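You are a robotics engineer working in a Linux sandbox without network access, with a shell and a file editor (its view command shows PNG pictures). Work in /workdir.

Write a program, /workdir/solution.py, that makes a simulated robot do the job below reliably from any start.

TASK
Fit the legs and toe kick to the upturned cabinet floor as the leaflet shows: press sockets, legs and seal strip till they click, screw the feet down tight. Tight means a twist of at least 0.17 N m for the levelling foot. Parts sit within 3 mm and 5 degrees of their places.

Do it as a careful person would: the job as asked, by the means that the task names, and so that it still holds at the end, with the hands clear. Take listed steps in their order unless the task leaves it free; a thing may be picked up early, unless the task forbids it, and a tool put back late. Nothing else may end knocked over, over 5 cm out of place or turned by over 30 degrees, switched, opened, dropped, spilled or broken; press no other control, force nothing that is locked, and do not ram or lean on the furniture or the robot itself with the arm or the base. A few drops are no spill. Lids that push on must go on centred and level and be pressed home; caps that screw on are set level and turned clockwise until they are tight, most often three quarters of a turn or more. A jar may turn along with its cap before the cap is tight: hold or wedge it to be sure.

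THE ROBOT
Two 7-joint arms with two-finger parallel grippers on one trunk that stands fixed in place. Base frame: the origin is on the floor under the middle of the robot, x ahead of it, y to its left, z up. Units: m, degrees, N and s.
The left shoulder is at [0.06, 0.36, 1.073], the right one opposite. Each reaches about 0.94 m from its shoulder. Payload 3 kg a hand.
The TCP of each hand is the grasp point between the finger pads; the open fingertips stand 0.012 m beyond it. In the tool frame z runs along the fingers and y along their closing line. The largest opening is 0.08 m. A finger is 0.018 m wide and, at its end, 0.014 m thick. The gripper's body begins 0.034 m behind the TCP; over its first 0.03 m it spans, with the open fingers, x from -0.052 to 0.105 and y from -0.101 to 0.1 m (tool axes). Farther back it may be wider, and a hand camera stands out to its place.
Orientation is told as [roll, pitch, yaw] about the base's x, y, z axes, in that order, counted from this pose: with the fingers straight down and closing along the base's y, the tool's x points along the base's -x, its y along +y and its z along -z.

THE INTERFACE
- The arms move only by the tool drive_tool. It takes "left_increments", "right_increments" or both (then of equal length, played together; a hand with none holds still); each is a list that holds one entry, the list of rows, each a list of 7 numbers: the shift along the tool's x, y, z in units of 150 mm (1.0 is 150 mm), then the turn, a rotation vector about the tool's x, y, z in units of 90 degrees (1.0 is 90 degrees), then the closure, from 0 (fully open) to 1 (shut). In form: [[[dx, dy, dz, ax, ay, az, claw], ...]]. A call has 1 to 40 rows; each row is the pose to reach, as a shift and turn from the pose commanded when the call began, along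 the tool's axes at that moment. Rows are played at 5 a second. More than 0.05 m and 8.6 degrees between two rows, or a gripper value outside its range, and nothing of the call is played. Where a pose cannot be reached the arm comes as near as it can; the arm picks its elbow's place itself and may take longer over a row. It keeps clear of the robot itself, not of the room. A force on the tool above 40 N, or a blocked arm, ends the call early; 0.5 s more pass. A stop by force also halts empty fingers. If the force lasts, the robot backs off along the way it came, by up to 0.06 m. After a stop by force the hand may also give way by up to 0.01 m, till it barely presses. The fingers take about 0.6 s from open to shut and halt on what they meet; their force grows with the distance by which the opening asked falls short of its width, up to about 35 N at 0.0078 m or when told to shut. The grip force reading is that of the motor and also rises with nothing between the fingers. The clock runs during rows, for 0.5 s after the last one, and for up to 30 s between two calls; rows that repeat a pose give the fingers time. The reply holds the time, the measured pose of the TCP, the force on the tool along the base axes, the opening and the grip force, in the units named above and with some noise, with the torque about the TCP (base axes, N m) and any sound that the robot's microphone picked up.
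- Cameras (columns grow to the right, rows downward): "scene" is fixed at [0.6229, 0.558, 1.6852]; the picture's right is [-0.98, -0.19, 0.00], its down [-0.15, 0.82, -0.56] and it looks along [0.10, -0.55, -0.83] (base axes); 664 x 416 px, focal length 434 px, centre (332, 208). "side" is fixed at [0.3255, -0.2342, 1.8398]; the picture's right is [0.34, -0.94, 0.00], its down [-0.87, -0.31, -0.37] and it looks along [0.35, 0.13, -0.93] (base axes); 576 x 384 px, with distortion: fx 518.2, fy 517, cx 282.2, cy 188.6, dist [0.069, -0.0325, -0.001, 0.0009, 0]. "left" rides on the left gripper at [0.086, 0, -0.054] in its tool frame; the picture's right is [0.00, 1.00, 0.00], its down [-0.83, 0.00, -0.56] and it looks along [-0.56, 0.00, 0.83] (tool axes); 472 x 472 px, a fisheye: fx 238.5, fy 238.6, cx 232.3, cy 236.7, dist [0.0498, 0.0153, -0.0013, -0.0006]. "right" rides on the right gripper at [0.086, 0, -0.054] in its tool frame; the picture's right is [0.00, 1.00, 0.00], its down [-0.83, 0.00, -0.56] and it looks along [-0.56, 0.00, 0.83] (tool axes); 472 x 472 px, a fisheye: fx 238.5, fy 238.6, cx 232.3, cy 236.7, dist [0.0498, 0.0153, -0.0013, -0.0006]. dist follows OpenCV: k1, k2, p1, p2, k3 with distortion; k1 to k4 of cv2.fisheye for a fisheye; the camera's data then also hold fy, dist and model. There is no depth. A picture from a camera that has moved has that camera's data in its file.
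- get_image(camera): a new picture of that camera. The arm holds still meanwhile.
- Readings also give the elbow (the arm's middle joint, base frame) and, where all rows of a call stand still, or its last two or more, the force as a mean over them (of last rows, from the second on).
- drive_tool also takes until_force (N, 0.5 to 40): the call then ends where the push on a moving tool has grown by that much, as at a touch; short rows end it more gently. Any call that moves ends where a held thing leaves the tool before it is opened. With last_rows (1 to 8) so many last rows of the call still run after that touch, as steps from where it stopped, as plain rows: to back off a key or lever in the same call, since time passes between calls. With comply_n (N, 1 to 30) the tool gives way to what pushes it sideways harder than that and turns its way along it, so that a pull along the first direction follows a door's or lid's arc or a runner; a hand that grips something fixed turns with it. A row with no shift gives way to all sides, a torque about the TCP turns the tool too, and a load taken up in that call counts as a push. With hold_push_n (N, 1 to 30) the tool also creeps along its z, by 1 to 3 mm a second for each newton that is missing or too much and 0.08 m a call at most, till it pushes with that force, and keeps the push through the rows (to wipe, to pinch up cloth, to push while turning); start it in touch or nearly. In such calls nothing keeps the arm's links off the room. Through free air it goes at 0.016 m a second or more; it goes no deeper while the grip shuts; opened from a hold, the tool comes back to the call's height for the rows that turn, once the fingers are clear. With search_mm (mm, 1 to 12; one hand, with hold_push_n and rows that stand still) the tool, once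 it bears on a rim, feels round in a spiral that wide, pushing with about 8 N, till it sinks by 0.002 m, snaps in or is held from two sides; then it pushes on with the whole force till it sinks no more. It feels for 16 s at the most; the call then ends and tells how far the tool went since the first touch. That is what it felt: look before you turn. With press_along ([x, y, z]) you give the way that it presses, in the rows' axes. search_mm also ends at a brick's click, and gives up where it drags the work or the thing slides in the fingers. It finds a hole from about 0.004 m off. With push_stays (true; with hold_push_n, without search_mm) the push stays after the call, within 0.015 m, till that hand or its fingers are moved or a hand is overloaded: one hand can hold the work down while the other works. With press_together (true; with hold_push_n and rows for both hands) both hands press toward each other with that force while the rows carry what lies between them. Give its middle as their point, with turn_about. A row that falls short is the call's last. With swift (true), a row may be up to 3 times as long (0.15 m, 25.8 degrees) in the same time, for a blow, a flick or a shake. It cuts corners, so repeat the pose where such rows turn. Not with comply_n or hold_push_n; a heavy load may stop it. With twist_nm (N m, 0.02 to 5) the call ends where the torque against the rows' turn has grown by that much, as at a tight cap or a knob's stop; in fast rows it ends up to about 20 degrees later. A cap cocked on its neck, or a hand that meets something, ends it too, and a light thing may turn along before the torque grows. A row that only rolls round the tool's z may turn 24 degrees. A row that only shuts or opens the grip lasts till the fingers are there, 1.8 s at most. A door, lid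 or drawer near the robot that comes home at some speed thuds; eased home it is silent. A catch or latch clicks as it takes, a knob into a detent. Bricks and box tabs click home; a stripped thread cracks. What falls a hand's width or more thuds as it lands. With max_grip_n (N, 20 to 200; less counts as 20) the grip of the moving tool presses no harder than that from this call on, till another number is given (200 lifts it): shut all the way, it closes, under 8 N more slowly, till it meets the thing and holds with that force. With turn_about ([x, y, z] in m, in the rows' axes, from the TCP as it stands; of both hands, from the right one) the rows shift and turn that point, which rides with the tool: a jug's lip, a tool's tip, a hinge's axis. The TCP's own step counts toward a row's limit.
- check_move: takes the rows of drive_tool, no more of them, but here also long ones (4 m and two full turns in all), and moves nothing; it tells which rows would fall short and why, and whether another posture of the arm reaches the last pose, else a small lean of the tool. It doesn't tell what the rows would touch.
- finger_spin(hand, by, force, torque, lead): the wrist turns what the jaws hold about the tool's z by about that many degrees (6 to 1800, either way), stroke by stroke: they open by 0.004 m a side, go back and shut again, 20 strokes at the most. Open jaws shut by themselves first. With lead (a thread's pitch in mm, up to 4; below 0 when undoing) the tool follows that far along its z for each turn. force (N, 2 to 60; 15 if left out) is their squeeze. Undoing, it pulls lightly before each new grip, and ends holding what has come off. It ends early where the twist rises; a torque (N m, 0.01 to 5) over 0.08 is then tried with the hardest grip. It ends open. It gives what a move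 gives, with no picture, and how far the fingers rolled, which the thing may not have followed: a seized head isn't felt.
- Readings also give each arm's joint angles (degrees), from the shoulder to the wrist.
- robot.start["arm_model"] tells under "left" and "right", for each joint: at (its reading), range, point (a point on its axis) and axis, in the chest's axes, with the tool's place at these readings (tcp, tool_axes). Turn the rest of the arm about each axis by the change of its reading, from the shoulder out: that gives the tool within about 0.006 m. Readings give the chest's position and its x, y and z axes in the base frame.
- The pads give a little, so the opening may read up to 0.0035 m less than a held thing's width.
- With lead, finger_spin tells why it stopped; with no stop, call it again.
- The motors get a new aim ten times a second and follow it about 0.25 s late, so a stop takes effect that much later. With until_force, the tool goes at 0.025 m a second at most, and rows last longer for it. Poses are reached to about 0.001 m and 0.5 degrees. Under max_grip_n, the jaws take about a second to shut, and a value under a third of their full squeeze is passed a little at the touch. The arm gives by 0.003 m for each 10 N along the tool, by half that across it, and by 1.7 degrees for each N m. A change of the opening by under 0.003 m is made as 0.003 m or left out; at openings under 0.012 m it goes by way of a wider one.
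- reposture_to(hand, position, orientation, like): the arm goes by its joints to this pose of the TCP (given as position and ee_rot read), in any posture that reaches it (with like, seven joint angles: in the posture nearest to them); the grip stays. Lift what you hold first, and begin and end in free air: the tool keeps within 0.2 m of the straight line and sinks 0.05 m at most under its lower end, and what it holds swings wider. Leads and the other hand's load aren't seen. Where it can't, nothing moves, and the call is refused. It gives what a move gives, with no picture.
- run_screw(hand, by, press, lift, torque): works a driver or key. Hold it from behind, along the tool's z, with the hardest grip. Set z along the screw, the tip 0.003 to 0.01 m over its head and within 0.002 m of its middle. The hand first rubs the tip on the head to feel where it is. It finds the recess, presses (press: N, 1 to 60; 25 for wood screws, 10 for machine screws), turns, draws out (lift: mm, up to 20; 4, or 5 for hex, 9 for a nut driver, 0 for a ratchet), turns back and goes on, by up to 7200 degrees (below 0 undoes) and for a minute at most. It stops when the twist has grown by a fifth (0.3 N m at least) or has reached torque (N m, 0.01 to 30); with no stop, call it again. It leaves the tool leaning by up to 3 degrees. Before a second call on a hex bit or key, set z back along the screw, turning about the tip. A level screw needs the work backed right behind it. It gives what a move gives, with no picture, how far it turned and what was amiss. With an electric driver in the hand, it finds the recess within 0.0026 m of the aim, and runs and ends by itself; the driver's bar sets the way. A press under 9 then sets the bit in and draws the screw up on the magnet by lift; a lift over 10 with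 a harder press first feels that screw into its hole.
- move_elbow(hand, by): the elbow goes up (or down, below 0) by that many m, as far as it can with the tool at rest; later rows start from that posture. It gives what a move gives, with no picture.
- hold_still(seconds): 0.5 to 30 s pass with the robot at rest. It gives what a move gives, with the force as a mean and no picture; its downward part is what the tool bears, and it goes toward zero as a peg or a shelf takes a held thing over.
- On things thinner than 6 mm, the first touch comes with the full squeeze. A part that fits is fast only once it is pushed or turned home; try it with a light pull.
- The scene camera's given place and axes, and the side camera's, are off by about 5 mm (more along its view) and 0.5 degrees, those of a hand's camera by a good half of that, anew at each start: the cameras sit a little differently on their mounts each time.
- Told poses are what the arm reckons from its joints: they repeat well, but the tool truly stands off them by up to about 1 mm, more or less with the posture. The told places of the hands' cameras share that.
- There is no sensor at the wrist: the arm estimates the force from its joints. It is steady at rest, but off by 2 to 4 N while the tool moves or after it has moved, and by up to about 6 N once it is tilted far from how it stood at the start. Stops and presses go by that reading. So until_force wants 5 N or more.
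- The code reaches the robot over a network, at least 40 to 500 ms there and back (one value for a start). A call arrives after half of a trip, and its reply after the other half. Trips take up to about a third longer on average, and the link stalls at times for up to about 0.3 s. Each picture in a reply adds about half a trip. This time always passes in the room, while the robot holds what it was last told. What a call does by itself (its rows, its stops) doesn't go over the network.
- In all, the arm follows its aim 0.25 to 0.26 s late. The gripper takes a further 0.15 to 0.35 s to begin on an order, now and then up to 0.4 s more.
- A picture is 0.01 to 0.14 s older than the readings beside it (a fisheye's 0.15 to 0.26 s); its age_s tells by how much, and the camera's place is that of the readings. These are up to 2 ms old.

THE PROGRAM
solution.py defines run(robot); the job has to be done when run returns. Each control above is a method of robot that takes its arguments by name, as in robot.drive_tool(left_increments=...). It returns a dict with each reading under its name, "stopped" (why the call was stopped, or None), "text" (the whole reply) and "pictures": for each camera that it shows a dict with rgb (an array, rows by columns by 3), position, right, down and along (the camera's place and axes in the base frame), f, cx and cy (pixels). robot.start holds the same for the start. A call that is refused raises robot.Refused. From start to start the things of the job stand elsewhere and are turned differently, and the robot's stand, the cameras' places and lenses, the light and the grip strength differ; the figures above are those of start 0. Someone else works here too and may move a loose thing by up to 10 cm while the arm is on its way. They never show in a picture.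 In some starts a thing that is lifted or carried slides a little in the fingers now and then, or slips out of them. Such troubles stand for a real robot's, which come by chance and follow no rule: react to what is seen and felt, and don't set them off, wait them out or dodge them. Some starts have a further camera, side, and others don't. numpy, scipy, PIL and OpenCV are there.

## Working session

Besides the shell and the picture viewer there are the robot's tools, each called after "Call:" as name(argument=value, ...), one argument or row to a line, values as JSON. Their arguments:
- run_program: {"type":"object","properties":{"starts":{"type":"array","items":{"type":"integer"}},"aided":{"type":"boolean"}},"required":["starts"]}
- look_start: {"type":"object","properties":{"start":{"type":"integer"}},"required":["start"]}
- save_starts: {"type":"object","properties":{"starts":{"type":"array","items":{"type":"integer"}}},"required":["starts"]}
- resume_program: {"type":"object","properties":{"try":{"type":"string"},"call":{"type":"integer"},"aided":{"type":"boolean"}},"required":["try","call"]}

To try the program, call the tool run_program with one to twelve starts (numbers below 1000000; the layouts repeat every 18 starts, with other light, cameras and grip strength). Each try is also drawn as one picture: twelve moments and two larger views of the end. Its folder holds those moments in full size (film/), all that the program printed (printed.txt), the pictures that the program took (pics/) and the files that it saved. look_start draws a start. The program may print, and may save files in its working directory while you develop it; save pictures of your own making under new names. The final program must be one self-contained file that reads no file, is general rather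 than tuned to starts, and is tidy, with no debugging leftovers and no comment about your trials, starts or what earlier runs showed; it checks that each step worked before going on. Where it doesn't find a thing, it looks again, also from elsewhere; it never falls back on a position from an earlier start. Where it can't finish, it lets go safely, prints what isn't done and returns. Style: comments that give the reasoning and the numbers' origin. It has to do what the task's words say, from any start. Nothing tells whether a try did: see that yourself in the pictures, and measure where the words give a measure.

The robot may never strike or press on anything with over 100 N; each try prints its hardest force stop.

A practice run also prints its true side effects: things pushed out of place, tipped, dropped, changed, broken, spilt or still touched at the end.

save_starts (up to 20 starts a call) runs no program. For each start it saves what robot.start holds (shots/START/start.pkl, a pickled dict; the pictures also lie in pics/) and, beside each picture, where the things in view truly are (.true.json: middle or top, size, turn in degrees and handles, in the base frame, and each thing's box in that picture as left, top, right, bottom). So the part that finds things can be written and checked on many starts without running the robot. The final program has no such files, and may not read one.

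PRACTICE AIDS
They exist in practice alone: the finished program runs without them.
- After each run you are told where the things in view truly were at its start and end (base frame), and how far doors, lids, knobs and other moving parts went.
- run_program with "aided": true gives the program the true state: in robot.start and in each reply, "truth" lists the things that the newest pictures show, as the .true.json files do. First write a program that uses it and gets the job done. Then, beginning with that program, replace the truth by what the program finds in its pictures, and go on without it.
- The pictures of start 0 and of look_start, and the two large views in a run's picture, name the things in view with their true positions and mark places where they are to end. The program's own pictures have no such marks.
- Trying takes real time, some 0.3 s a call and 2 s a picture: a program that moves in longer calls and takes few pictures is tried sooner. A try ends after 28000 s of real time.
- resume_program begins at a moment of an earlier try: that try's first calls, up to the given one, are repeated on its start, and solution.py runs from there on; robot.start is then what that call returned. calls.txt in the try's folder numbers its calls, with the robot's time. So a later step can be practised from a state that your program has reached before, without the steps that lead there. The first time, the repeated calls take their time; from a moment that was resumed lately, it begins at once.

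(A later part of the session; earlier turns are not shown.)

```bash
cd /workdir/dev && cat src/40_arm*
```

```text
# ---------------------------------------------------------------------------------------------
# Moving an arm.
# ---------------------------------------------------------------------------------------------
class Trouble(Exception):
    """A step went wrong in a way that a new look and another attempt may mend."""


DOWN = np.diag([-1.0, 1.0, -1.0, 1.0])      # the tool with its fingers straight down
FINGERTIP = 12 * MM                         # beyond the TCP
PAD = 3.75 * MM                             # a pad's middle, beyond the TCP
OPEN = 0.08
FULL_STRETCH = 0.716                        # shoulder to wrist; a straight arm has 0.719


def tool(yaw, pitch=0, roll=0):
    """The tool's orientation from the angles that the robot tells."""
    return spin(Z, yaw) @ spin(Y, pitch) @ spin(X, roll) @ DOWN


def aimed(point, yaw, pitch, distance):
    """The tool pose whose camera has the point in the middle of its picture, that far away."""
    pose = tool(yaw, pitch)
    return shift(point - apply(pose @ CAMERA, distance * Z)) @ pose


def backed(pose, distance):
    """The tool's pose drawn back along its fingers."""
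    return pose @ shift(-distance * Z)


def raised(pose, height):
    return shift(height * Z) @ pose


def lean_and_yaw(pose):
    """The tool's orientation as a turn about the vertical and then a lean (rotation vector)."""
    lean = swing(-Z, pose[:3, 2])
    return rotation_vector(lean), bearing(lean[:3, :3].T @ -pose[:3, 0])


class Arm:
    """One arm with its hand and camera. Both arms share the robot's newest readings."""

    def __init__(self, robot, readings, name):
        self.robot, self.readings, self.name = robot, readings, name
        self.side = 1 if name == 'left' else -1
        self.shoulder = np.array(readings['chest position']) + [0.06, 0.36 * self.side, 0]
        self.mount = np.zeros(6)        # where its camera truly sits, from the told pose
        self.drift = np.zeros(3)        # where this arm reads a point, from where the right one does
        self.held = None                # the part in the fingers, posed in the tool frame
        self.pinch = 0.0                # the opening at which it was gripped
        self.heard = ''                 # the sounds since this was last cleared
        self.snags = []                 # poses at which something went wrong
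        self.aim, self.closure = self.pose, 1 - min(self.opening / OPEN, 1)     # as last commanded

    def call(self, control, **arguments):
        try:
            reply = getattr(self.robot, control)(**arguments)
        except self.robot.Refused as refusal:
            raise Trouble(f'the robot refused: {refusal}') from refusal
        self.readings.update(reply)
        self.heard += ' ' + str(reply.get('heard', ''))
        return reply

    def reading(self, name):
        return self.readings[f'{self.name}_{name}']

    @property
    def pose(self):
        return shift(self.reading('position') - self.drift) @ tool(*self.reading('ee_rot')[::-1])

    @property
    def opening(self):
        return self.reading('opening')

    @property
    def load(self):
        """The held part where it is in the room."""
        return self.held.at(self.pose @ self.held.pose)

    def mid_yaw(self, point):
        """The yaw at which the last joint is in the middle of its range of 164 degrees each way."""
        return bearing(point - self.shoulder) - 45 * self.side

    def wrist(self, pose):
        """From shoulder to wrist, along the fingers and across them. By the arm's model the wrist
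        is 0.207 m behind the TCP and 0.088 m aside."""
        fingers, line = pose[:3, 2], place(backed(pose, 0.207)) - self.shoulder
        return np.array([line @ fingers, norm(np.cross(line, fingers)) - 0.088])

    def stretch(self, pose):
        return norm(self.wrist(pose))

    def bend(self, pose):
        """Joint 6 with the elbow up; its stop is at -33 degrees. The upper arm is 0.327 m long,
        the forearm 0.393 m and cranked by 12 degrees."""
        stretch = self.stretch(pose)
        slant = np.arccos(min((stretch ** 2 + 0.393 ** 2 - 0.327 ** 2) / (2 * 0.393 * stretch), 1))
        return bearing(self.wrist(pose)) - np.degrees(slant) - 12

    def strain(self, pose):
        """0 for an easy pose, more toward the arm's limits or near a snag, infinite beyond. Some 10
        degrees are kept from the stops of the last two joints."""
        stretch = self.stretch(pose)
        if stretch > FULL_STRETCH or pose[1, 3] * self.side < -0.32:     # the other arm rests there
            return np.inf
        twist = abs(wrap(lean_and_yaw(pose)[1] - self.mid_yaw(place(pose))))
        if twist > 152 or self.bend(pose) < -25:
            return np.inf
        snagged = sum(ramp(norm(np.divide(apart(pose, snag), (0.05, 30))), 1, 0) for snag in self.snags)
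        return (25 * ramp(stretch, 0.68, FULL_STRETCH) ** 2 + 10 * ramp(twist, 110, 152) + twist / 60
                + 20 * snagged)

    @contextlib.contextmanager
    def heading_for(self, pose):
        """If what is done meanwhile goes wrong, other poses are preferred from then on."""
        try:
            yield
        except Trouble:
            self.snags.append(pose)
            raise

    def within_reach(self, pose, stretch):
        """The pose, drawn toward the shoulder till the arm is stretched no more than that."""
        while self.stretch(pose) > stretch:
            pose = shift(MM * unit(self.shoulder - place(pose)) * [1, 1, 0]) @ pose
        return pose

    def path(self, waypoints, pace=0.04, start=None):
        """Poses a row apart, at four fifths of the 0.05 m and 8.6 degrees that a row may have. The yaw
        always goes the way round that the last joint allows."""
        poses = []
        for a, b in itertools.pairwise([self.aim if start is None else start, *waypoints]):
            ends = []
            for pose in (a, b):
                lean, yaw = lean_and_yaw(pose)
                mid = self.mid_yaw(place(pose))
                ends.append(np.r_[place(pose), lean, mid + wrap(yaw - mid)])
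            change = ends[1] - ends[0]
            lean, yaw = norm(change[3:6]), abs(change[6])
            turn = max(np.hypot(lean, yaw), 0.8 * (lean + yaw))     # on its side, the two may add up
            # Downward it goes at half the pace: whatever is met there cannot give way.
            count = int(max(norm(change[:3]) / pace, -change[2] / 0.02, turn / 6.8)) + 1
            for row in np.linspace(*ends, count + 1)[1:]:
                poses.append(nudge(row[:6]) @ tool(row[6]))
        return poses

    def drive(self, poses, **options):
        """Plays the poses, in as many calls as it takes. Returns why it was stopped, or None."""
        while poses:
            steps = [inverse(self.aim) @ pose for pose in poses[:40]]
            turns = [rotation_vector(step) for step in steps]
            # A rotation vector would flip at 180 degrees, so a call ends before that.
            count = next((i for i, turn in enumerate(turns) if norm(turn) > 165), len(steps))
            rows = [[*(place(step) / 0.15).tolist(), *(turn / 90).tolist(), float(self.closure)]
                    for step, turn in zip(steps[:count], turns)]
            reply = self.call('drive_tool', **{self.name + '_increments': [rows]}, **options)
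            # Rows count from the commanded pose. The arm lands some 0.4 mm off it at random, so
            # it is tracked, and taken from the readings where the robot has changed it.
            goal, poses = poses[count - 1], poses[count:]
            error = inverse(goal) @ self.pose
            if reply['stopped'] or 'hold_push_n' in options or norm(place(error)) > 2 * MM:
                self.aim = self.pose
            else:
                self.aim = goal @ nudge(0.3 * np.r_[place(error), rotation_vector(error)])
            if self.held and (self.opening < self.pinch / 3 or 'left the tool' in str(reply['stopped'])):
                name, self.held = self.held.kind.name, None
                raise Trouble(f'the {name} slipped out of the {self.name} hand')
            if reply['stopped']:
                return reply['stopped']
        return None

    def raise_elbow(self):
        """Left to itself the elbow wanders sideways, and the right one has a wall beside it.
        Joints 2 and 3 tell how far the arm's plane leans from the upright."""
        second, third = np.sin(np.radians(self.reading('joint angles')[1:3]))
        if abs(second * third) > np.sin(np.radians(15)):
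            self.call('move_elbow', hand=self.name, by=0.3)

    def right_wrist(self):
        """A hand that has leant far out can come back with its wrist turned over, and rows then run
        it into the stops. It is set right by the joints, high over the bench, to a posture with the
        elbow up and the fingers down."""
        joints = self.reading('joint angles')
        if abs(joints[4]) > 140 or joints[5] < -30:
            position = place(self.within_reach(raised(self.pose, 1.08 - self.pose[2, 3]), 0.55))
            self.call('reposture_to', hand=self.name, position=position.tolist(), orientation=[0, 0, 0],
                      like=[0, 10, 0, 115, 0, 55, 0])
            self.aim = self.pose

    def move(self, *waypoints, pace=0.04):
        """Through free air, a few rows at a time so as to mind the elbow. The last pose is
        repeated, so that the arm stands still for a picture."""
        goal = waypoints[-1]
        poses, stopped = self.path(waypoints, pace) + [goal], None
        while poses and not stopped:
            self.raise_elbow()
            count = 6 if len(poses) > 8 else 8
            stopped, poses = self.drive(poses[:count]), poses[count:]
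        if not stopped and 2 * MM < apart(self.pose, goal)[0] < 0.03:      # what was left of a push
            stopped = self.drive(self.path([goal]) + [goal])
        distance, turn = apart(self.pose, goal)
        if stopped or distance > 5 * MM or turn > 4:
            raise Trouble(f'the {self.name} arm did not get there ({stopped or "out of reach"})')

    def feel(self, *waypoints, pace=0.002, force=6):
        """Moves till there or till it touches something; returns how far short it stopped. The
        estimated force is off by up to 4 N and can jump in free air too, so a touch takes 5 N or
        more and counts only once a new go gets no farther."""
        short = np.inf
        while True:
            stopped = self.drive(self.path(waypoints, pace), until_force=force)
            waypoints, before = waypoints[-1:], short
            short = apart(self.pose, waypoints[0])[0]
            if not stopped or short < 1.5 * MM or short > before - 1.5 * MM:
                return short

    def downward(self):
        """The way to aim for a straight push down. A loaded arm gives so that its hand would skid
        outward; aiming a fifth toward the shoulder cancels that."""
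        return unit(0.2 * unit((self.shoulder - place(self.aim)) * [1, 1, 0]) - Z)

    def press(self, poses, force, **options):
        """Plays the poses while pushing down. The push stays on afterward."""
        along = (self.downward() @ self.aim[:3, :3]).tolist()
        return self.drive(poses, hold_push_n=force, press_along=along, **options)

    def open(self, opening):
        self.held, self.closure = None, 1 - opening / OPEN
        self.drive([self.aim])

    def grip(self, held, force=200, square=True):
        """Shuts the jaws on a part. The pads give, so the opening reads up to 3.5 mm too little."""
        self.closure = 1
        self.drive([self.aim] * 2, max_grip_n=force)
        excess = self.opening / MM - held.grip.width
        if self.opening < 5 * MM or (square and not -4 < excess < 2.5):
            raise Trouble(f'the {self.name} hand did not get hold of the {held.kind.name}')
        self.held, self.pinch = held, self.opening

    def look(self):
        picture = self.call('get_image', camera=self.name)['pictures'][self.name]
        return View(picture, self.mount, self.pose, self.opening)
```

```bash
cd /workdir/dev && cat src/50_world*
```

```text
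# ---------------------------------------------------------------------------------------------
# What stands where, and which hand poses that leaves free. Costs count in degrees of tilt.
# ---------------------------------------------------------------------------------------------
HOVER = 0.06            # a hand comes to a part from this far back along its fingers
PLAY = 14 * MM          # the jaws open this much wider than the part
LEAST_ROOM = 3 * MM     # the arm's error and the pictures', with a millimetre to spare
STEEPEST_PUSH = 22      # the arm gives unevenly, so a more tilted hand would push sideways


@dataclasses.dataclass(eq=False)
class Grasp:
    """A plan for an arm to take a thing."""
    arm: Arm
    thing: Thing
    held: Thing             # the same in the tool frame
    opening: float          # at which the jaws come to it
    cost: float = 0.0
    square: bool = True     # else the shutting jaws will shove or turn the part

    @property
    def pose(self):
        return self.thing.pose @ inverse(self.held.pose)

    @property
    def hover(self):
        """Where the hand has a last look at the thing: for a long one higher up, so that an end shows."""
        return self.arm.within_reach(raised(backed(self.pose, HOVER), 0.07 * (self.thing.radius > 0.1)),
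                                     FULL_STRETCH)


def clearing(held):
    """The opening at which the jaws come to a part and leave it."""
    return min(held.grip.width * MM + PLAY, OPEN)


def is_upright(thing):
    return thing.pose[2, 2] > 0.95


def hand(pose, opening):
    return Thing(hand_solids(round(opening / MM)), pose)


def from_above(kind, yaw, pitch, handle=None):
    """The upright part in the tool frame, gripped by a hand that is turned so."""
    handle = kind.grips[0].handles[0] if handle is None else handle
    return kind.at(inverse(shift(np.multiply(handle, MM)) @ tool(yaw, pitch) @ shift(-PAD * Z)))


# As a rake the strip is held near one end, pointing on from the fingers; a flatter hand could not
# lay it down again.
RAKE = from_above(STRIP, 180, 33, (-110, 0, 13.5))


def handholds(thing, grip, step=None):
    """The places where the grip takes the part, how far they run, and the closing lines there."""
    poses = [thing.pose @ spin(Z, turn) for turn in range(0, 360, step or grip.step)]
    rows = [(apply(pose, np.multiply(handle, MM)), pose[:3, :3] @ grip.run * MM,
             pose[:3, :3] @ grip.across * side)
            for pose, handle, side in itertools.product(poses, grip.handles, (1, -1))]
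    _, distinct = np.unique(np.round(rows, 4) + 0.0, axis=0, return_index=True)
    return np.array(rows)[np.sort(distinct)].swapaxes(0, 1)


def level_handholds(thing, grip):
    """Those of them that a hand from above can use, with the tool's yaw and roll."""
    points, runs, lines = handholds(thing, grip)
    angles = np.c_[bearing(lines.T) - 90, np.degrees(np.arcsin(lines[:, 2].clip(-1, 1)))]
    level = abs(angles[:, 1]) < min(abs(angles[:, 1]).min() + 12, 46)
    return list(zip(points[level], runs[level], angles[level]))


def jaws_at(point, angles, offset=(0, 0, 0)):
    """The tool pose with that yaw, roll and pitch whose pads' middle is offset so from the point."""
    yaw, roll, pitch = angles
    return shift(point) @ spin(Z, yaw) @ spin(X, roll) @ spin(Y, pitch) @ DOWN @ shift(offset - PAD * Z)


def square_grasps(arm, thing, grip):
    """The ways to take a part without disturbing it."""
    opening = clearing(thing.kind.at(thing.pose, grip))
    # The fingertips must stay off the ground, and off a socket's plate: the hand may go higher.
    floor = thing.heights()[0] + (20 * MM if thing.kind is SOCKET and is_upright(thing) else 2 * MM)
    for (point, _, (yaw, roll)), pitch in itertools.product(level_handholds(thing, grip), range(-40, 41, 5)):
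        pose = jaws_at(point, (yaw, roll, pitch))
        lowest = apply(pose, FINGERTIP * Z)[2] - abs(pose[2, :2]) @ [9 * MM, opening / 2 + 14 * MM]
        lift = max(floor - lowest, 0)
        pose = raised(pose, lift)
        cost = 2 * abs(roll) + abs(pitch) + lift / MM + arm.strain(pose)
        if lift < 6 * MM and cost < np.inf:
            yield Grasp(arm, thing, thing.kind.at(inverse(pose) @ thing.pose, grip), opening, cost)


def rake_grasps(raker, arm, strip, grip):
    """The ways for one of the arms to take the seal strip as a rake."""
    if arm is raker and grip is RAKE.grip and is_upright(strip):
        for end in (0, 180):
            grasp = Grasp(arm, strip, RAKE.at(RAKE.pose @ spin(Z, end)), clearing(RAKE))
            grasp.cost = arm.strain(grasp.pose) + arm.strain(grasp.hover)
            yield grasp


def bite(held):
    """How the shutting jaws would meet a part, from rays cast between them 4 mm apart. Returns the
    opening that clears it and a cost: for a part that they turn or shove before they hold it, and
    for one that narrows beside the pads, since it may squirt out there."""
    rays = np.stack(np.meshgrid(np.arange(-12, 13, 4), 0, np.arange(-8, 17, 4)), -1)[0] * MM
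    jaws = np.array([rays + OPEN / 2 * Y, rays - OPEN / 2 * Y])
    bulge = OPEN / MM * (0.5 - held.entry(jaws, jaws[::-1]).clip(0, 1))     # toward each jaw, in mm
    # A pad covers five rays by five. The middle of these nine places is the one aimed at.
    met = np.lib.stride_tricks.sliding_window_view(bulge, (5, 5), (1, 2)).max((3, 4))
    widths, shove = met.sum(0), abs(met[0, 1, 1] - met[1, 1, 1]) / 2
    askew, narrowing = abs(widths[1, 1] - held.grip.width), (widths[1, 1] - widths).clip(0, 8).mean()
    opening = min(2 * bulge.max() * MM + 8 * MM, OPEN)
    return opening, 2 * askew + (2 + askew / 3) * shove + 20 * narrowing


def in_and_out(pose):
    """A hand comes to a pose along its fingers and leaves it upward."""
    return [backed(pose, d) for d in (0, 0.015, 0.035, HOVER)] + [raised(pose, h) for h in (0.025, 0.05)]


def squared_up(held, opening):
    """A part as the jaws leave it when they have met it askew: centred between them and, if they
    have shut to its width, turned square."""
    points, runs, lines = handholds(held, held.grip, 1 if held.grip.step <= 15 else None)
    points = (points + np.linspace(-1, 1, 41)[:, None, None] * runs).reshape(-1, 3)
    motion = shift(-points[norm((points - PAD * Z) * [1, 0, 1]).argmin()] * Y)
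    if opening / MM < held.grip.width + 2:
        motion = swing(lines[lines[:, 1].argmax()], Y, PAD * Z) @ motion
    return held.at(motion @ held.pose)


def rolled(strip, opening):
    """The ways up that the held seal strip can be. From afar it looks much the same on any side, and
    the jaws may roll it. They read 20 mm on its walls, 18 with a rim sunk in a pad, 21 to 23 aslant."""
    way = 1 if opening < 19.2 * MM else 2 if opening > 20.7 * MM else 0
    upright = strip.pose @ spin(X, bearing(-strip.pose[2, 1:3]) - 90)
    things = [STRIP.at(upright @ spin(X, roll), STRIP.grips[way])
              for roll in ((0,), (90, -90), (132, -132))[way]]

    def middle(thing):
        corners = apply(thing.pose, thing.corners)
        return (corners.max(0) + corners.min(0)) / 2

    return [thing.at(shift(middle(strip) - middle(thing)) @ thing.pose) for thing in things]


class World:
    """What is known of the bench and the things on it."""

    def __init__(self, bench, leaflet):
        self.bench, self.leaflet = bench, leaflet
        self.clutter = np.empty((0, 3))     # points on things that are not part of the job
        self.loose = []                     # parts that lie about
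        self.fitted = {}                    # (kind, station): the part, posed in the panel's frame
        self.done = set()                   # those of them that are also home and tight

    @property
    def panel(self):
        return self.bench.panel

    def assembly(self, keys=None):
        """The fitted parts where they are in the room."""
        return [part.at(self.panel @ part.pose) for key, part in self.fitted.items()
                if keys is None or key in keys]

    def fixtures(self):
        return [Thing(PANEL, self.panel), self.leaflet] + self.assembly()

    def lacking(self, kind):
        """How many parts of the kind are neither fitted nor known to lie somewhere."""
        return kind.count - [t.kind for t in self.loose + list(self.fitted.values())].count(kind)

    def seat(self, kind, station):
        """Where the part belongs. Toe kick and strip have no station."""
        if station is not None:
            return self.panel @ shift(STATIONS[station] + kind.seat * MM * Z)
        in_front = STATIONS[2:].mean(0) - CLIP_Y * MM * X
        return self.panel @ shift(in_front + kind.seat * MM * Z) @ spin(Z, -90)

    def note_fitted(self, kind, station, proud=0.0):
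        """The part is on its seat, or stands that much above it."""
        pose = inverse(self.panel) @ raised(self.seat(kind, station), proud)
        self.fitted[kind, station] = kind.at(pose)

    def guesses(self):
        """Lacking parts as they would stand had they dropped into a vacant seat."""
        return [kind.at(raised(self.seat(kind, station), kind.bears * MM)) for kind, station in STEPS
                if self.lacking(kind) and (kind, station) not in self.fitted]

    def review(self, views, without=None):
        """Measures anew the loose parts that the views show well; forgets those that are gone."""
        for thing in [thing for thing in self.loose if thing is not without]:
            others = [other for other in self.loose + self.fixtures() if other is not thing]
            clear = [view for view in views if norm(view.eye - thing.centre) < 0.33
                     and view.shows(thing.core(), others).mean() > 0.7]
            if clear:
                measured, support = judge(clear, thing, others)
                thing.pose = measured.pose
                if support < 0.5:
                    self.loose.remove(thing)

    def cloud(self, without=None):
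        """Points on everything that a hand could meet. The panel's lie 3 mm low, so that a part
        or a fingertip may come down on it; the leaflet's 3 mm near, as it is measured from afar."""
        parts = [thing for thing in self.loose + self.assembly() if thing is not without]
        return np.concatenate([self.clutter, self.leaflet.skin(8 * MM) - 3 * MM * X,
                               Thing(PANEL + CORNER_BLOCKS, raised(self.panel, -3 * MM)).skin(8 * MM)]
                              + [thing.skin(5 * MM) for thing in parts])

    def room(self, poses, opening, cloud, held=None, enough=0.012, least=LEAST_ROOM):
        """The least distance of the hand, and of what it holds, from anything, up to `enough`."""
        solids = hand_solids(round(opening / MM))
        whole, body = Thing(solids, np.eye(4)), Thing(solids[4:], np.eye(4))
        for pose in poses:
            corners = apply(pose, body.corners)
            # One wall stands at the bench's back edge, another 0.1 m beyond its right edge.
            wall = self.bench.low[1] - 0.1
            enough = min(enough, corners[:, 2].min() - self.bench.height - 5 * MM,
                         self.bench.high[0] - corners[:, 0].max(), corners[:, 1].min() - wall)
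            enough = whole.at(pose).gap(cloud, enough)
            if held:
                load = held.at(pose @ held.pose)
                enough = load.gap(cloud, min(enough, apply(load.pose, load.corners)[:, 1].min() - wall))
            if enough < least:
                break
        return enough

    def overpass(self, arm, line, cloud, room):
        """The line of poses, raised where it lacks that much room; None if the arm cannot do so.
        A part is carried no higher than need be: if it slips, it then falls least."""
        opening = arm.opening if arm.held else max(arm.opening, (1 - arm.closure) * OPEN)

        def lifted(pose, height):
            return arm.within_reach(raised(pose, height - pose[2, 3]), FULL_STRETCH)

        def clear(pose):
            lowest = (arm.held.at(pose @ arm.held.pose) if arm.held else hand(pose, opening)).heights()[0]
            return (lowest > self.bench.height + 0.05       # even unseen, no small part is higher
                    and self.room([pose], opening, cloud, arm.held, room, room) >= room)

        needs = []
        for pose in line:
            heights = np.arange(min(line[0][2, 3], line[-1][2, 3]) if arm.held else pose[2, 3], 1.15, 0.015)
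            needs.append(next((height for height in heights if clear(lifted(pose, height))), None))
            if needs[-1] is None:
                return None
        # Up in good time, and down only after the last obstacle.
        needs = maximum_filter1d(needs, 5, mode='nearest')
        heights = np.minimum(np.maximum.accumulate(needs), np.maximum.accumulate(needs[::-1])[::-1])
        way = [lifted(line[i], heights[i]) for i in (*range(0, len(line) - 1, 2), -1)]
        between = arm.path(way, pace=0.015, start=way[0])
        return way if self.room(between, opening, cloud, arm.held, room, room / 2) >= room / 2 else None

    def lifting(self, arm):
        """The way up for a part that has just been gripped. Near the bench's edge it is also drawn
        inward, as far as there is room: if it falls, it should land on the bench."""
        cloud, start = self.cloud(), raised(arm.aim, 6 * MM)
        inward = np.r_[np.clip(self.bench.low + 0.09 - arm.load.centre[:2], 0, 0.06), 0]
        for share in (1, 0.7, 0.4):
            end = shift(share * inward + 0.03 * Z) @ start
            if (self.room(arm.path([end], 0.008, start), arm.opening, cloud, arm.held) > 5 * MM
                    and arm.strain(end) < np.inf):
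                return start, end
        return start, raised(start, 0.03)

    def crowding(self, pose, opening, cloud):
        """A cost for little room on the way to the pose and from it; infinite if that is blocked."""
        room = self.room(in_and_out(pose), opening, cloud)
        return np.inf if room < LEAST_ROOM else 3 * (0.012 - room) / MM

    def hindrance(self, grasp, cloud):
        """The same for a grasp, whose hand must also clear the part itself."""
        own = hand(grasp.pose, grasp.opening).gap(grasp.thing.skin(3 * MM), 0.01)
        if own < 0.5 * MM:
            return np.inf
        return self.crowding(grasp.pose, grasp.opening, cloud)

    def awkward_grasps(self, arm, thing, grip):
        """The best way, if any, to get a far or cramped part out of its corner: anywhere along it,
        askew, or with the edges of the pads. That leaves too much choice for a grid."""
        level, cloud, skin = level_handholds(thing, grip), self.cloud(without=thing), thing.skin(3 * MM)
        cloud = cloud[norm(cloud - thing.centre) < 0.3 + thing.radius]

        def weigh(choice):
            point, run, (yaw, roll) = level[int(choice[0] * len(level)) % len(level)]
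            pose = jaws_at(point + choice[1] * run, choice[2:5] + [yaw, roll, 0], choice[5:] * MM)
            held = thing.kind.at(inverse(pose) @ thing.pose, grip)
            opening, cost = bite(held)
            fingers = hand(pose, opening)
            # What is amiss counts by the millimetre, so that the search is led to where all fits.
            amiss = [arm.stretch(pose) - FULL_STRETCH + 2 * MM,
                     thing.heights()[0] + 2 * MM - fingers.heights()[0],
                     2.5 * MM - fingers.gap(skin, 0.01)]
            amiss.append(4 * MM - self.room(in_and_out(pose), opening, cloud, None, 4 * MM)
                         if max(amiss) < 2 * MM else 0.01)
            cost += min(arm.strain(pose), 200) / 3 + norm(choice[4:] * [0.1, 1, 0, 1])
            cost += 50 * np.maximum(amiss, 0).sum() / MM
            return Grasp(arm, thing, held, opening, cost, square=False)

        if not level or norm(thing.centre - arm.shoulder) > 0.97 + thing.radius:      # beyond all reach
            return []
        # Which hold and where along it; the hand's yaw, roll and pitch; its offset in mm. Jaws turn
        # a small part square as they shut, but not a long one.
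        spans = np.array([1, 1, 35 if thing.radius < 0.1 else 8, 15, 55, 14, 10, 14])
        best = differential_evolution(lambda choice: weigh(choice).cost, np.c_[-spans, spans], seed=0,
                                      popsize=8, maxiter=100, tol=0.03, recombination=0.9, polish=False)
        return [weigh(best.x)] if best.fun < 100 else []

    def seating(self, arm, held, station, cloud=None):
        """The cost and the tool's pose for fitting the held part, and for a foot the degrees that
        it can be turned from there. Without a cloud, a quick lower bound that ignores obstacles."""
        kind, seat = held.kind, self.seat(held.kind, station)
        tilt = angle(held.pose[:3, 2], -Z)
        # A foot is hardly pushed, so its hand may lean farther.
        if tilt > (STEEPEST_PUSH if kind is not FOOT else 37) or held.grip is not kind.grips[0]:
            return np.inf, None, 0
        tilt += 30 * (kind is STRIP and held.centre[0] > 0)     # the camera then sees neither end
        if cloud is None and not kind.period:
            return tilt, None, 0
        options = []
        for turn in range(0, -360, -(kind.period or 15)):       # clockwise
            pose = seat @ spin(Z, turn) @ inverse(held.pose)
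            cost = tilt + arm.strain(pose) + arm.strain(raised(pose, 0.05))
            if cloud is not None and cost < np.inf:
                cost += self.crowding(pose, clearing(held), cloud)
            options.append((cost, pose, 0))
        if kind is FOOT:        # the longer a stroke can be, up to 270 degrees, the fewer it takes
            free = [cost < np.inf for cost, _, _ in options] * 2 + [False]
            spans = [15 * (min(free.index(False, i) - i, 19) - 1) for i in range(len(options))]
            options = [(tilt + cost / 5 + 2000 / span if span >= 30 else np.inf, pose, span)
                       for (cost, pose, _), span in zip(options, spans)]
        return min(options, key=lambda option: option[0])

    def passing(self, giver, taker, held, station, cloud):
        """The cost of handing the part over in the air, the giver's pose, and the taker's grasp."""
        kind, best = held.kind, (np.inf, None, None)
        if held.pose[0, 2] > 0.5 and held.pose[2, 2] < 0.5:     # the giver's camera is in the way
            return best
        givers = hand(np.eye(4), clearing(held)).skin(6 * MM)
        # The taker's jaws close the same way as the giver's, or across them.
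        grip = kind.grips[0]
        yaws = bearing(held.pose[1, :3]) + np.arange(0, 360, 90) if grip.step == 15 else (0, 180)
        for pitch, yaw, handle in itertools.product(sorted(range(-25, 26, 5), key=abs), yaws, grip.handles):
            taken = from_above(kind, yaw, pitch, handle)
            relative = held.pose @ inverse(taken.pose)
            lean = angle(relative[:3, 2], Z) / 2
            if (abs(pitch) + max(lean - 50, 0) > best[0] or lean > 75
                    or min(hand(backed(relative, d), clearing(taken)).gap(givers, 0.01)
                           for d in (0, 0.03, HOVER)) < 5 * MM):
                continue
            # The hands meet from left and right, leaning alike.
            across, up = unit(Z - relative[:3, 2]) * -giver.side, unit(-Z - relative[:3, 2])
            frame = np.eye(4)
            frame[:3, :3] = [np.cross(across, up), across, up]
            for height in (0.13, 0.155, 0.18, 0.21):
                meeting = place(self.panel) + [0, 0.06 * giver.side, height]
                pose = shift(meeting - apply(frame, held.centre)) @ frame
                takes = [backed(pose @ relative, d) for d in (0, HOVER)]
                cost = giver.strain(pose) + taker.strain(takes[0]) + max(lean - 50, 0)
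                if cost < best[0] and min(self.room([pose, backed(pose, HOVER)], clearing(held), cloud, held),
                                          self.room(takes, clearing(taken), cloud)) > 0.01:
                    cost += self.seating(taker, taken, station, cloud)[0]
                    if cost < best[0]:
                        best = cost, pose, Grasp(taker, kind.at(pose @ held.pose), taken, clearing(taken))
                    break
        return best

    def raking(self, arm, held, thing):
        """The tool's poses before and after a stroke with which the held strip draws a far part
        60 mm nearer, or None. The strip hangs steeply: a flat one would wedge a leg."""
        cloud, others = self.cloud(), self.cloud(without=thing)
        ground = thing.centre * [1, 1, 0] + self.bench.height * Z

        def hanging(turn, behind, slope):
            tip = (shift(ground) @ spin(Z, bearing(ground - arm.shoulder) + turn)
                   @ shift(np.array([behind, 0, 7]) * MM) @ spin(Y, slope) @ spin(X, 180))
            ways = [tip @ shift(np.array([-134, 0, -21]) * MM) @ spin(Z, end) @ inverse(held.pose)
                    for end in (0, 180)]
            return max(ways, key=lambda pose: pose[2, 3])

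        for turn, slope in itertools.product((0, 15, -15, 30, -30), range(90, 65, -4)):
            for behind in range(20, 60, 2):
                start, end = hanging(turn, behind, slope), hanging(turn, behind - 70, slope + 15)
                if held.at(start @ held.pose).gap(cloud, 0.01) > 6 * MM:
                    if (arm.strain(start) + arm.strain(end) < 40
                            and self.room([start, end], 0.02, others, held) > LEAST_ROOM):
                        return start, end
                    break
        return None

    def spots(self, kind, near):
        """Flat places to lay a part on, the nearest to a point first. Cramped ones come last, since
        a part may roll or tip. Only a socket may go on the panel, between the stations."""
        bench, cloud = self.bench, self.cloud()
        points = grid(bench.low + 0.02, bench.high - 0.02, bench.height, 0.02).reshape(-1, 3)
        on_panel = bench.on_panel(points, -0.045) & (kind is SOCKET)
        on_panel &= norm(points[:, None, :2] - apply(self.panel, STATIONS)[:, :2]).min(1) > 0.065
        points[on_panel, 2] = self.panel[2, 3]
        standing = cloud[~bench.on_panel(cloud, 0.02) | (cloud[:, 2] > self.panel[2, 3])]
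        room = cKDTree(standing[:, :2]).query(points[:, :2])[0]
        cramped = (room < 0.055) | ~bench.holds(points, 0.065) | (bench.on_panel(points, 0.065) & ~on_panel)
        cost = norm((points - near)[:, :2]) + 3 * np.maximum(0.08 - room, 0) + cramped
        return [points[i] for i in np.argsort(cost)
                if room[i] > 0.025 and (on_panel[i] or not bench.on_panel(points[i], 0.025))]

    def layings(self, arm, held, near, tipping=False):
        """Ways to set the held part down: the tool's pose, and the part as it will then lie.
        Upright is best, if the hand need not lean by over 45 degrees for that. A last resort is
        to set it down just as it hangs, to tip over."""
        kind, cloud, ways = held.kind, self.cloud(), []
        for rest in kind.rests:     # the part's symmetry leaves a choice of poses for the hand
            hold = min((spin(Z, turn) @ inverse(held.pose) for turn in range(0, 360, kind.period or 3)),
                       key=lambda hold: (rest @ hold)[2, 2])
            ways.append((max(angle((rest @ hold)[:3, 2], -Z), 45), rest, hold))
        ways = [way[1:] for way in sorted(ways, key=lambda way: way[0]) if way[0] < 55]
        if tipping:
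            ways = [(DOWN @ held.pose, inverse(held.pose))]
        for (rest, hold), spot in itertools.product(ways, self.spots(kind, near)[::2]):
            parts = [kind.resting(rest, spot, yaw) for yaw in range(0, 360, 15)]
            for laid in sorted(parts, key=lambda laid: arm.strain(laid.pose @ hold)):
                pose = laid.pose @ hold
                if (arm.strain(pose) < 20 and laid.gap(cloud, 0.01) > 2 * MM
                        and self.bench.holds(apply(laid.pose, laid.corners)).all()
                        and self.crowding(pose, min(arm.opening + PLAY, OPEN), cloud) < np.inf):
                    yield pose, laid
```

```bash
cd /workdir/dev && sed -n 1,330p src/60_job*
```

```text
# ---------------------------------------------------------------------------------------------
# The job.
# ---------------------------------------------------------------------------------------------
# Where a hand stands to look the bench over, three views at a time: how far ahead of the panel's
# middle and aside of it, and the hand's yaw and pitch. The last round is for the panel itself.
ROUNDS = [((-0.03, 0.31, 0, 10), (0.13, 0.31, 0, 0), (0.07, 0.36, -75, 10)),
          ((-0.10, 0.22, 20, 15), (0.12, 0.37, -30, 5), (-0.02, 0.37, -110, 10)),
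          ((-0.05, 0.07, 0, 10), (0.02, 0.10, -80, 10), (-0.10, 0.0, 25, 20))]


def aligned(thing, seat):
    """The least motion that takes the part to the seat, given its symmetry."""
    motion = shift(place(seat) - place(thing.pose)) @ swing(thing.pose[:3, 2], seat[:3, 2], place(thing.pose))
    if thing.kind.period:
        off = bearing((inverse(seat) @ motion @ thing.pose)[:, 0])
        motion = spin(seat[:3, 2], -wrap(off, thing.kind.period), place(seat)) @ motion
    return motion


class Job:
    """One arm works at a time, while the other waits at its side of the bench."""

    def __init__(self, robot):
        readings = dict(robot.start)
        self.arms = self.left, self.right = [Arm(robot, readings, name) for name in ('left', 'right')]
        self.active = self.right    # the arm that last set out
        self.world = None
        self.first_views = []       # of the bench as it was at first
        self.first_things = []      # and what they show that is no clutter
        self.unseen = 0             # how many parts the last search left unfound
        self.misses = 0             # failed attempts with the present hold on a part
        self.fruitless = 0          # searches in a row that gave nothing to take
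        self.doubted = []           # places where a close look or the jaws did not bear a find out

    def partner(self, arm):
        return self.right if arm is self.left else self.left

    # ----- Getting about

    def route(self, arm, goal):
        """Over whatever is in the way, with 20 mm of room or else with less; if need be, bowed toward
        the robot to get round the leaflet, or to the left to turn the hand clear of the wall."""
        if self.world is None:
            return arm.move(goal)
        cloud, straight = self.world.cloud(), arm.path([goal])
        detours = [[shift(-inward * X) @ straight[(len(straight) - 1) // 2]] for inward in (0, 0.06, 0.12)]
        detours += [[shift(aside) @ arm.aim, shift(aside) @ goal] for aside in (0.1 * Y, 0.1 * (Y - X))]
        with arm.heading_for(goal):
            for room, detour in itertools.product((0.02, 0.008, LEAST_ROOM), detours):
                way = self.world.overpass(arm, [arm.aim] + arm.path([*detour, goal], pace=0.019), cloud, room)
                if way:
                    return arm.move(*way, goal)
            raise Trouble(f'no free way for the {arm.name} arm')

    def park(self, arm):
        """High at its own side; the right arm has less room there, for the wall."""
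        home = shift([0.60, 0.56, 1.02] if arm is self.left else [0.64, -0.43, 1.03]) @ tool(0)
        if apart(arm.pose, home)[0] > 0.01:
            self.route(arm, home)

    def travel(self, arm, goal):
        self.park(self.partner(arm))
        self.active = arm
        self.route(arm, goal)

    def look_from(self, arm, pose):
        self.travel(arm, arm.within_reach(pose, 0.69))
        return arm.look()

    # ----- Finding things

    def find_panel(self):
        """The panel's rough pose from its 16 peg holes, whose spacing also tells its height. The four
        views cover what both arms can reach."""
        for x, y in ((0.51, -0.15), (0.58, 0.0), (0.58, -0.3), (0.45, -0.05)):
            view = self.look_from(self.right, shift([x, y, 1.08]) @ tool(0))
            for below in (0.34, 0.36, 0.32, 0.38, 0.30, 0.40, 0.28):
                middle = np.array([x + 0.17, y, 1.08 - below])
                panel, count = match_panel(find_holes(view, middle, 0.3))
                if count >= 13:
                    return panel
        raise Trouble('the cabinet floor was not found')

    def calibrate_hand(self, arm, rough):
        """Finds how the camera sits on this hand, and returns the panel's pose as it sees it. The views
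        are turned against each other, which tells the camera's offset from the panel's."""
        views = []
        for ahead, aside, yaw, pitch, distance in (
                (-0.01, -0.07, 0, 10, 0.26), (-0.01, 0.07, 0, 10, 0.26), (-0.01, 0.03, 50, 10, 0.22),
                (0.04, 0.03, -10, 0, 0.20), (-0.03, 0.02, -70, 10, 0.22), (-0.01, 0.03, -150, 15, 0.24)):
            point = apply(rough, [ahead, aside * arm.side, 0])
            views.append(self.look_from(arm, aimed(point, yaw * arm.side, pitch, distance)))
        found = calibrate(views, rough)
        if found:
            # Pictures leave 2 mm of doubt between the camera's height and the panel's: feel it.
            touch = shift(apply(found[1], [-0.08, 0.02 * arm.side, FINGERTIP])) @ tool(-45 * arm.side)
            arm.closure = 1
            arm.move(raised(touch, 0.05), raised(touch, 0.012))
            touched = arm.feel(raised(touch, -0.012), force=5) > 3 * MM
            found = touched and calibrate(views, found[1], arm.pose[2, 3] - FINGERTIP)
            arm.move(raised(touch, 0.02))
            arm.closure = 0
            arm.move(raised(touch, 0.2))
        if not found:
            raise Trouble(f'the {arm.name} camera could not be set up on the peg holes')
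        arm.mount, panel = found
        return panel

    def survey(self, arm, panel, stands):
        return [self.look_from(arm, shift(place(panel) + [ahead, aside * arm.side, 0.25])
                               @ tool(yaw * arm.side, pitch))
                for ahead, aside, yaw, pitch in stands]

    def collect(self, views, side, on_panel=False, as_delivered=False):
        """The lacking parts that the views show on that side of the bench, with their support."""
        world, bench = self.world, self.world.bench
        span = sorted(world.panel[1, 3] + side * np.array((-0.15, 0.2) if on_panel else (0.1, 0.6)))
        area = np.array([[bench.low[0], max(span[0], bench.low[1] - 0.02)], [bench.high[0], span[1]]])
        grounds = [bench.height, world.panel[2, 3]] if on_panel else [bench.height]
        kinds = [kind for kind in KINDS if world.lacking(kind)]
        models = [kind.resting(rest, ground * Z) for kind in kinds for ground in grounds
                  for rest in ([kind.rests[kind.delivered]] if as_delivered else kind.rests)]
        return find_parts(views, models, world.guesses() if on_panel else [], area, bench,
                          world.loose + world.fixtures(), [] if as_delivered else kinds)

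    def is_doubted(self, thing):
        return any(norm(thing.centre - centre) < 0.015 for centre in self.doubted)

    def adopt(self, found):
        """Takes the best finds for the lacking parts. One that lies in what was taken for clutter
        has to be a sure find, and the clutter is then mapped anew."""
        world = self.world
        for thing in sorted(found, key=found.get, reverse=True):
            cluttered = thing.gap(world.clutter, 1) <= 0
            on_leg = [station for station in range(4) if thing.kind is FOOT
                      and apart(thing.pose, world.seat(FOOT, station))[0] < 0.015]
            if on_leg:      # it may have caught the thread, and must not be lifted then
                world.note_fitted(FOOT, on_leg[0], FOOT.bears * MM)
            elif world.lacking(thing.kind) and (found[thing] > 0.75 or not cluttered):
                world.loose = [other for other in world.loose if not overlap(thing, other)] + [thing]
                if cluttered:
                    self.first_things.append(copy.copy(thing))
                    world.clutter = find_clutter(self.first_views, world.bench, self.first_things)

    def set_up(self):
        """Calibrates both hands and maps the bench, the parts and whatever else stands there."""
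        self.left.drift = np.zeros(3)
        panel = self.calibrate_hand(self.right, self.find_panel())
        views = {self.right: self.survey(self.right, panel, ROUNDS[0])}
        self.left.drift = place(self.calibrate_hand(self.left, panel)) - place(panel)
        views[self.left] = self.survey(self.left, panel, ROUNDS[0])
        self.first_views = views[self.left] + views[self.right]
        bench = Bench(panel, self.first_views)
        self.world = world = World(bench, find_leaflet(self.first_views, bench))
        self.adopt({thing: support for arm in self.arms
                    for thing, support in self.collect(views[arm], arm.side, as_delivered=True).items()})
        self.first_things = [copy.copy(thing) for thing in world.loose + world.fixtures()]
        world.clutter = find_clutter(self.first_views, bench, self.first_things)

    def search(self, kind, station):
        """Looks over the bench again, nearest places first, while a part that has gone astray is
        not found or none of the kind is known."""
        world = self.world
        here = (place(self.active.pose) - place(world.panel))[1]
        rounds = sorted(itertools.product(self.arms, ROUNDS),
                        key=lambda entry: abs(entry[0].side * entry[1][0][1] - here)
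                        + 0.2 * (entry[1] is ROUNDS[1]))
        doubtful = {}       # what was not borne out before counts only if nothing else turns up
        for arm, stands in rounds:
            if sum(map(world.lacking, KINDS)) <= self.unseen and (
                    (kind, station) in world.fitted or any(thing.kind is kind for thing in world.loose)):
                break
            views = self.survey(arm, world.panel, stands)
            world.review(views)
            found = self.collect(views, arm.side, stands is ROUNDS[2])
            doubtful.update({thing: found.pop(thing) for thing in list(found) if self.is_doubted(thing)})
            self.adopt(found)
        self.adopt(doubtful)
        self.unseen = sum(map(world.lacking, KINDS))

    # ----- Choosing how

    def onward(self, arm, held, station, cloud):
        """The cost of getting a held part to its seat without laying it down."""
        if angle(held.pose[:3, 2], -Z) < 40 and held.grip is held.kind.grips[0]:
            return self.world.seating(arm, held, station, cloud)[0]
        return 10 + self.world.passing(arm, self.partner(arm), held, station, cloud)[0]

    def choose_grasp(self, things, ways, station=..., limit=np.inf):
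        """The cheapest of the ways to take one of the things. If a station is given, the part has
        to get there without being laid down, and that counts too."""
        world, options, known, best = self.world, [], {}, None
        for thing, arm in itertools.product(things, self.arms):
            cloud = world.cloud(without=thing)
            for grasp in itertools.chain(*(ways(arm, thing, grip) for grip in thing.kind.grips)):
                upright = station is not ... and is_upright(thing)
                options.append((grasp.cost + (world.seating(arm, grasp.held, station)[0] if upright else 0),
                                grasp, cloud))
        for least, grasp, cloud in sorted(options, key=lambda option: option[0]):
            if least >= limit:
                break
            grasp.cost += world.hindrance(grasp, cloud)
            if grasp.cost < limit and station is not ...:
                # Grasps that hold the part alike, but for its symmetry, go on alike.
                pose, period = grasp.held.pose, grasp.thing.kind.period
                key = (grasp.arm, grasp.held.grip, *pose[:3, 2].round(2), *place(pose).round(3),
                       period and round(bearing(pose[1, :3])) % period)
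                if key not in known:
                    known[key] = self.onward(grasp.arm, grasp.held, station, cloud)
                grasp.cost += known[key]
            if grasp.cost < limit:
                best, limit = grasp, grasp.cost
        return best

    def choose_laying(self, arm, station, ways):
        """The way to set the held part down from which it can be taken on best. Long parts find
        room on the left, whose parts are fitted first."""
        world, kind = self.world, arm.held.kind
        aside = 0.25 if arm.held.radius > 0.1 else 0.25 * arm.side
        near = place(world.panel) + ([0, 0, 0] if kind is SOCKET else [-0.03, aside, 0])
        best, limit = None, 100
        for count, way in enumerate(itertools.islice(world.layings(arm, arm.held, near), 0, 72, 3)):
            grasp = self.choose_grasp([way[1]], ways, station, limit)
            if grasp:
                best, limit = way, grasp.cost
            elif best is None:
                best = way
            if limit < 25 + 5 * count:
                break
        best = best or next(world.layings(arm, arm.held, near, tipping=True), None)
        if best is None:
            raise Trouble(f'no place to lay the {kind.name} down')
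        return best

    # ----- Handling

    def check_hold(self, arm, view=None):
        """Measures how the part sits in the fingers, and which way up. A leg held across shows this
        hand's camera little but its end, so that is left to the other hand's."""
        held, kind = arm.held, arm.held.kind
        if not view and kind is LEG and abs(held.pose[2, 2]) < 0.7:
            return
        view = view or arm.look()
        others = [] if apart(view.hand.pose, arm.pose)[0] < MM else [hand(arm.pose, arm.opening)]
        holds = rolled(held, arm.opening) if kind is STRIP else [held]
        if kind is LEG and not others:
            holds.append(held.at(held.pose @ spin(X, 180, held.solids[0].centre)))
        fits = [fit_held(view, hold.at(arm.pose @ hold.pose), arm.pose, others) for hold in holds]
        # A leg's thread makes a tenth of its outline or more; half of that is asked for to upend it.
        load, support = fits[np.argmax([shading_seen(view, load) if kind is STRIP else support - 0.05 * rank
                                        for rank, (load, support) in enumerate(fits)])]
        if support > 0.5:
            arm.held = load.at(inverse(arm.pose) @ load.pose)

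    def close_in(self, grasp):
        """From the hover pose to the part, and grips it."""
        arm = grasp.arm
        with arm.heading_for(grasp.pose):
            if arm.feel(grasp.pose, pace=0.005, force=7) > 2 * MM:
                raise Trouble(f'the {arm.name} hand met something on its way to the {grasp.thing.kind.name}')
            arm.grip(grasp.held, square=grasp.square and grasp.thing.kind is not STRIP)
        self.misses = 0 if grasp.square else 2
        if not grasp.square:
            arm.held = squared_up(arm.held, arm.opening)

    def confirm(self, grasp):
        """Checks from close by that the part is there and lies that way round, and measures it anew."""
        thing, world, view = grasp.thing, self.world, grasp.arm.look()
        others = [other for other in world.loose + world.fixtures() if other is not thing]
        fits = [judge([view], twin, others) for twin in lookalikes(thing)]
        best = np.argmax([support + 0.2 * clips_seen(view, twin, others) - 0.03 * (rank > 0)
                          for rank, (twin, support) in enumerate(fits)])
        measured, support = fits[best]
        world.review([view], thing)
        # Grey on white has faint edges. So what a new search has found again is believed on less.
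        if support < (0.3 if self.is_doubted(thing) else 0.55):
            self.doubted.append(thing.centre)
            world.loose.remove(thing)
            raise Trouble(f'the {thing.kind.name} is not where it was')
        thing.pose = measured.pose
        if best > 0:
            raise Trouble(f'the {thing.kind.name} lies the other way round')
        if world.hindrance(grasp, world.cloud(without=thing)) == np.inf:
            raise Trouble(f'there is less room round the {thing.kind.name} than it seemed')

    def take(self, grasp):
        arm, world = grasp.arm, self.world
        arm.closure = 1 - grasp.opening / OPEN
        with arm.heading_for(grasp.pose):
            self.travel(arm, grasp.hover)
            self.confirm(grasp)
            arm.move(backed(grasp.pose, 0.045))
        world.loose.remove(grasp.thing)
        self.doubted.append(grasp.thing.centre)     # till the jaws have found it there
        self.close_in(grasp)
        self.doubted.pop()
        arm.move(*world.lifting(arm), pace=0.015)
        self.check_hold(arm)

    def let_go(self, arm):
        if arm.held:
            arm.open(min(arm.opening + PLAY, OPEN))
        arm.move(backed(arm.aim, HOVER), pace=0.02)

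    def hand_over(self, giver, pose, grasp):
        """Passes the part to the other hand, which takes it by its top: so a lying leg is stood up."""
        taker = grasp.arm
        self.travel(giver, pose)
        taker.closure = 1 - grasp.opening / OPEN
        self.route(taker, backed(grasp.pose, 0.11))
        taker.move(backed(grasp.pose, 0.05))
        self.check_hold(giver, taker.look())
        grasp.thing.pose = inverse(aligned(giver.load, grasp.thing.pose)) @ grasp.thing.pose
        room = hand(grasp.pose, grasp.opening).gap(hand(giver.pose, giver.opening + PLAY).skin(6 * MM), 0.01)
        if apart(taker.pose, grasp.pose)[1] > 25 or room < 2 * MM:
            raise Trouble(f'the {grasp.thing.kind.name} has slid in the {giver.name} hand')
        taker.move(backed(grasp.pose, 0.04))
        self.close_in(grasp)
        self.let_go(giver)
        self.park(giver)
        self.active = taker
        self.check_hold(taker)

    def lay_down(self, arm, station=..., ways=square_grasps):
        """Lowers the held part till it touches, at a place from which it can be taken in those ways."""
        pose, laid = self.choose_laying(arm, station, ways)
        self.travel(arm, raised(pose, 0.03))
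        arm.feel(raised(pose, -8 * MM), force=5)
```

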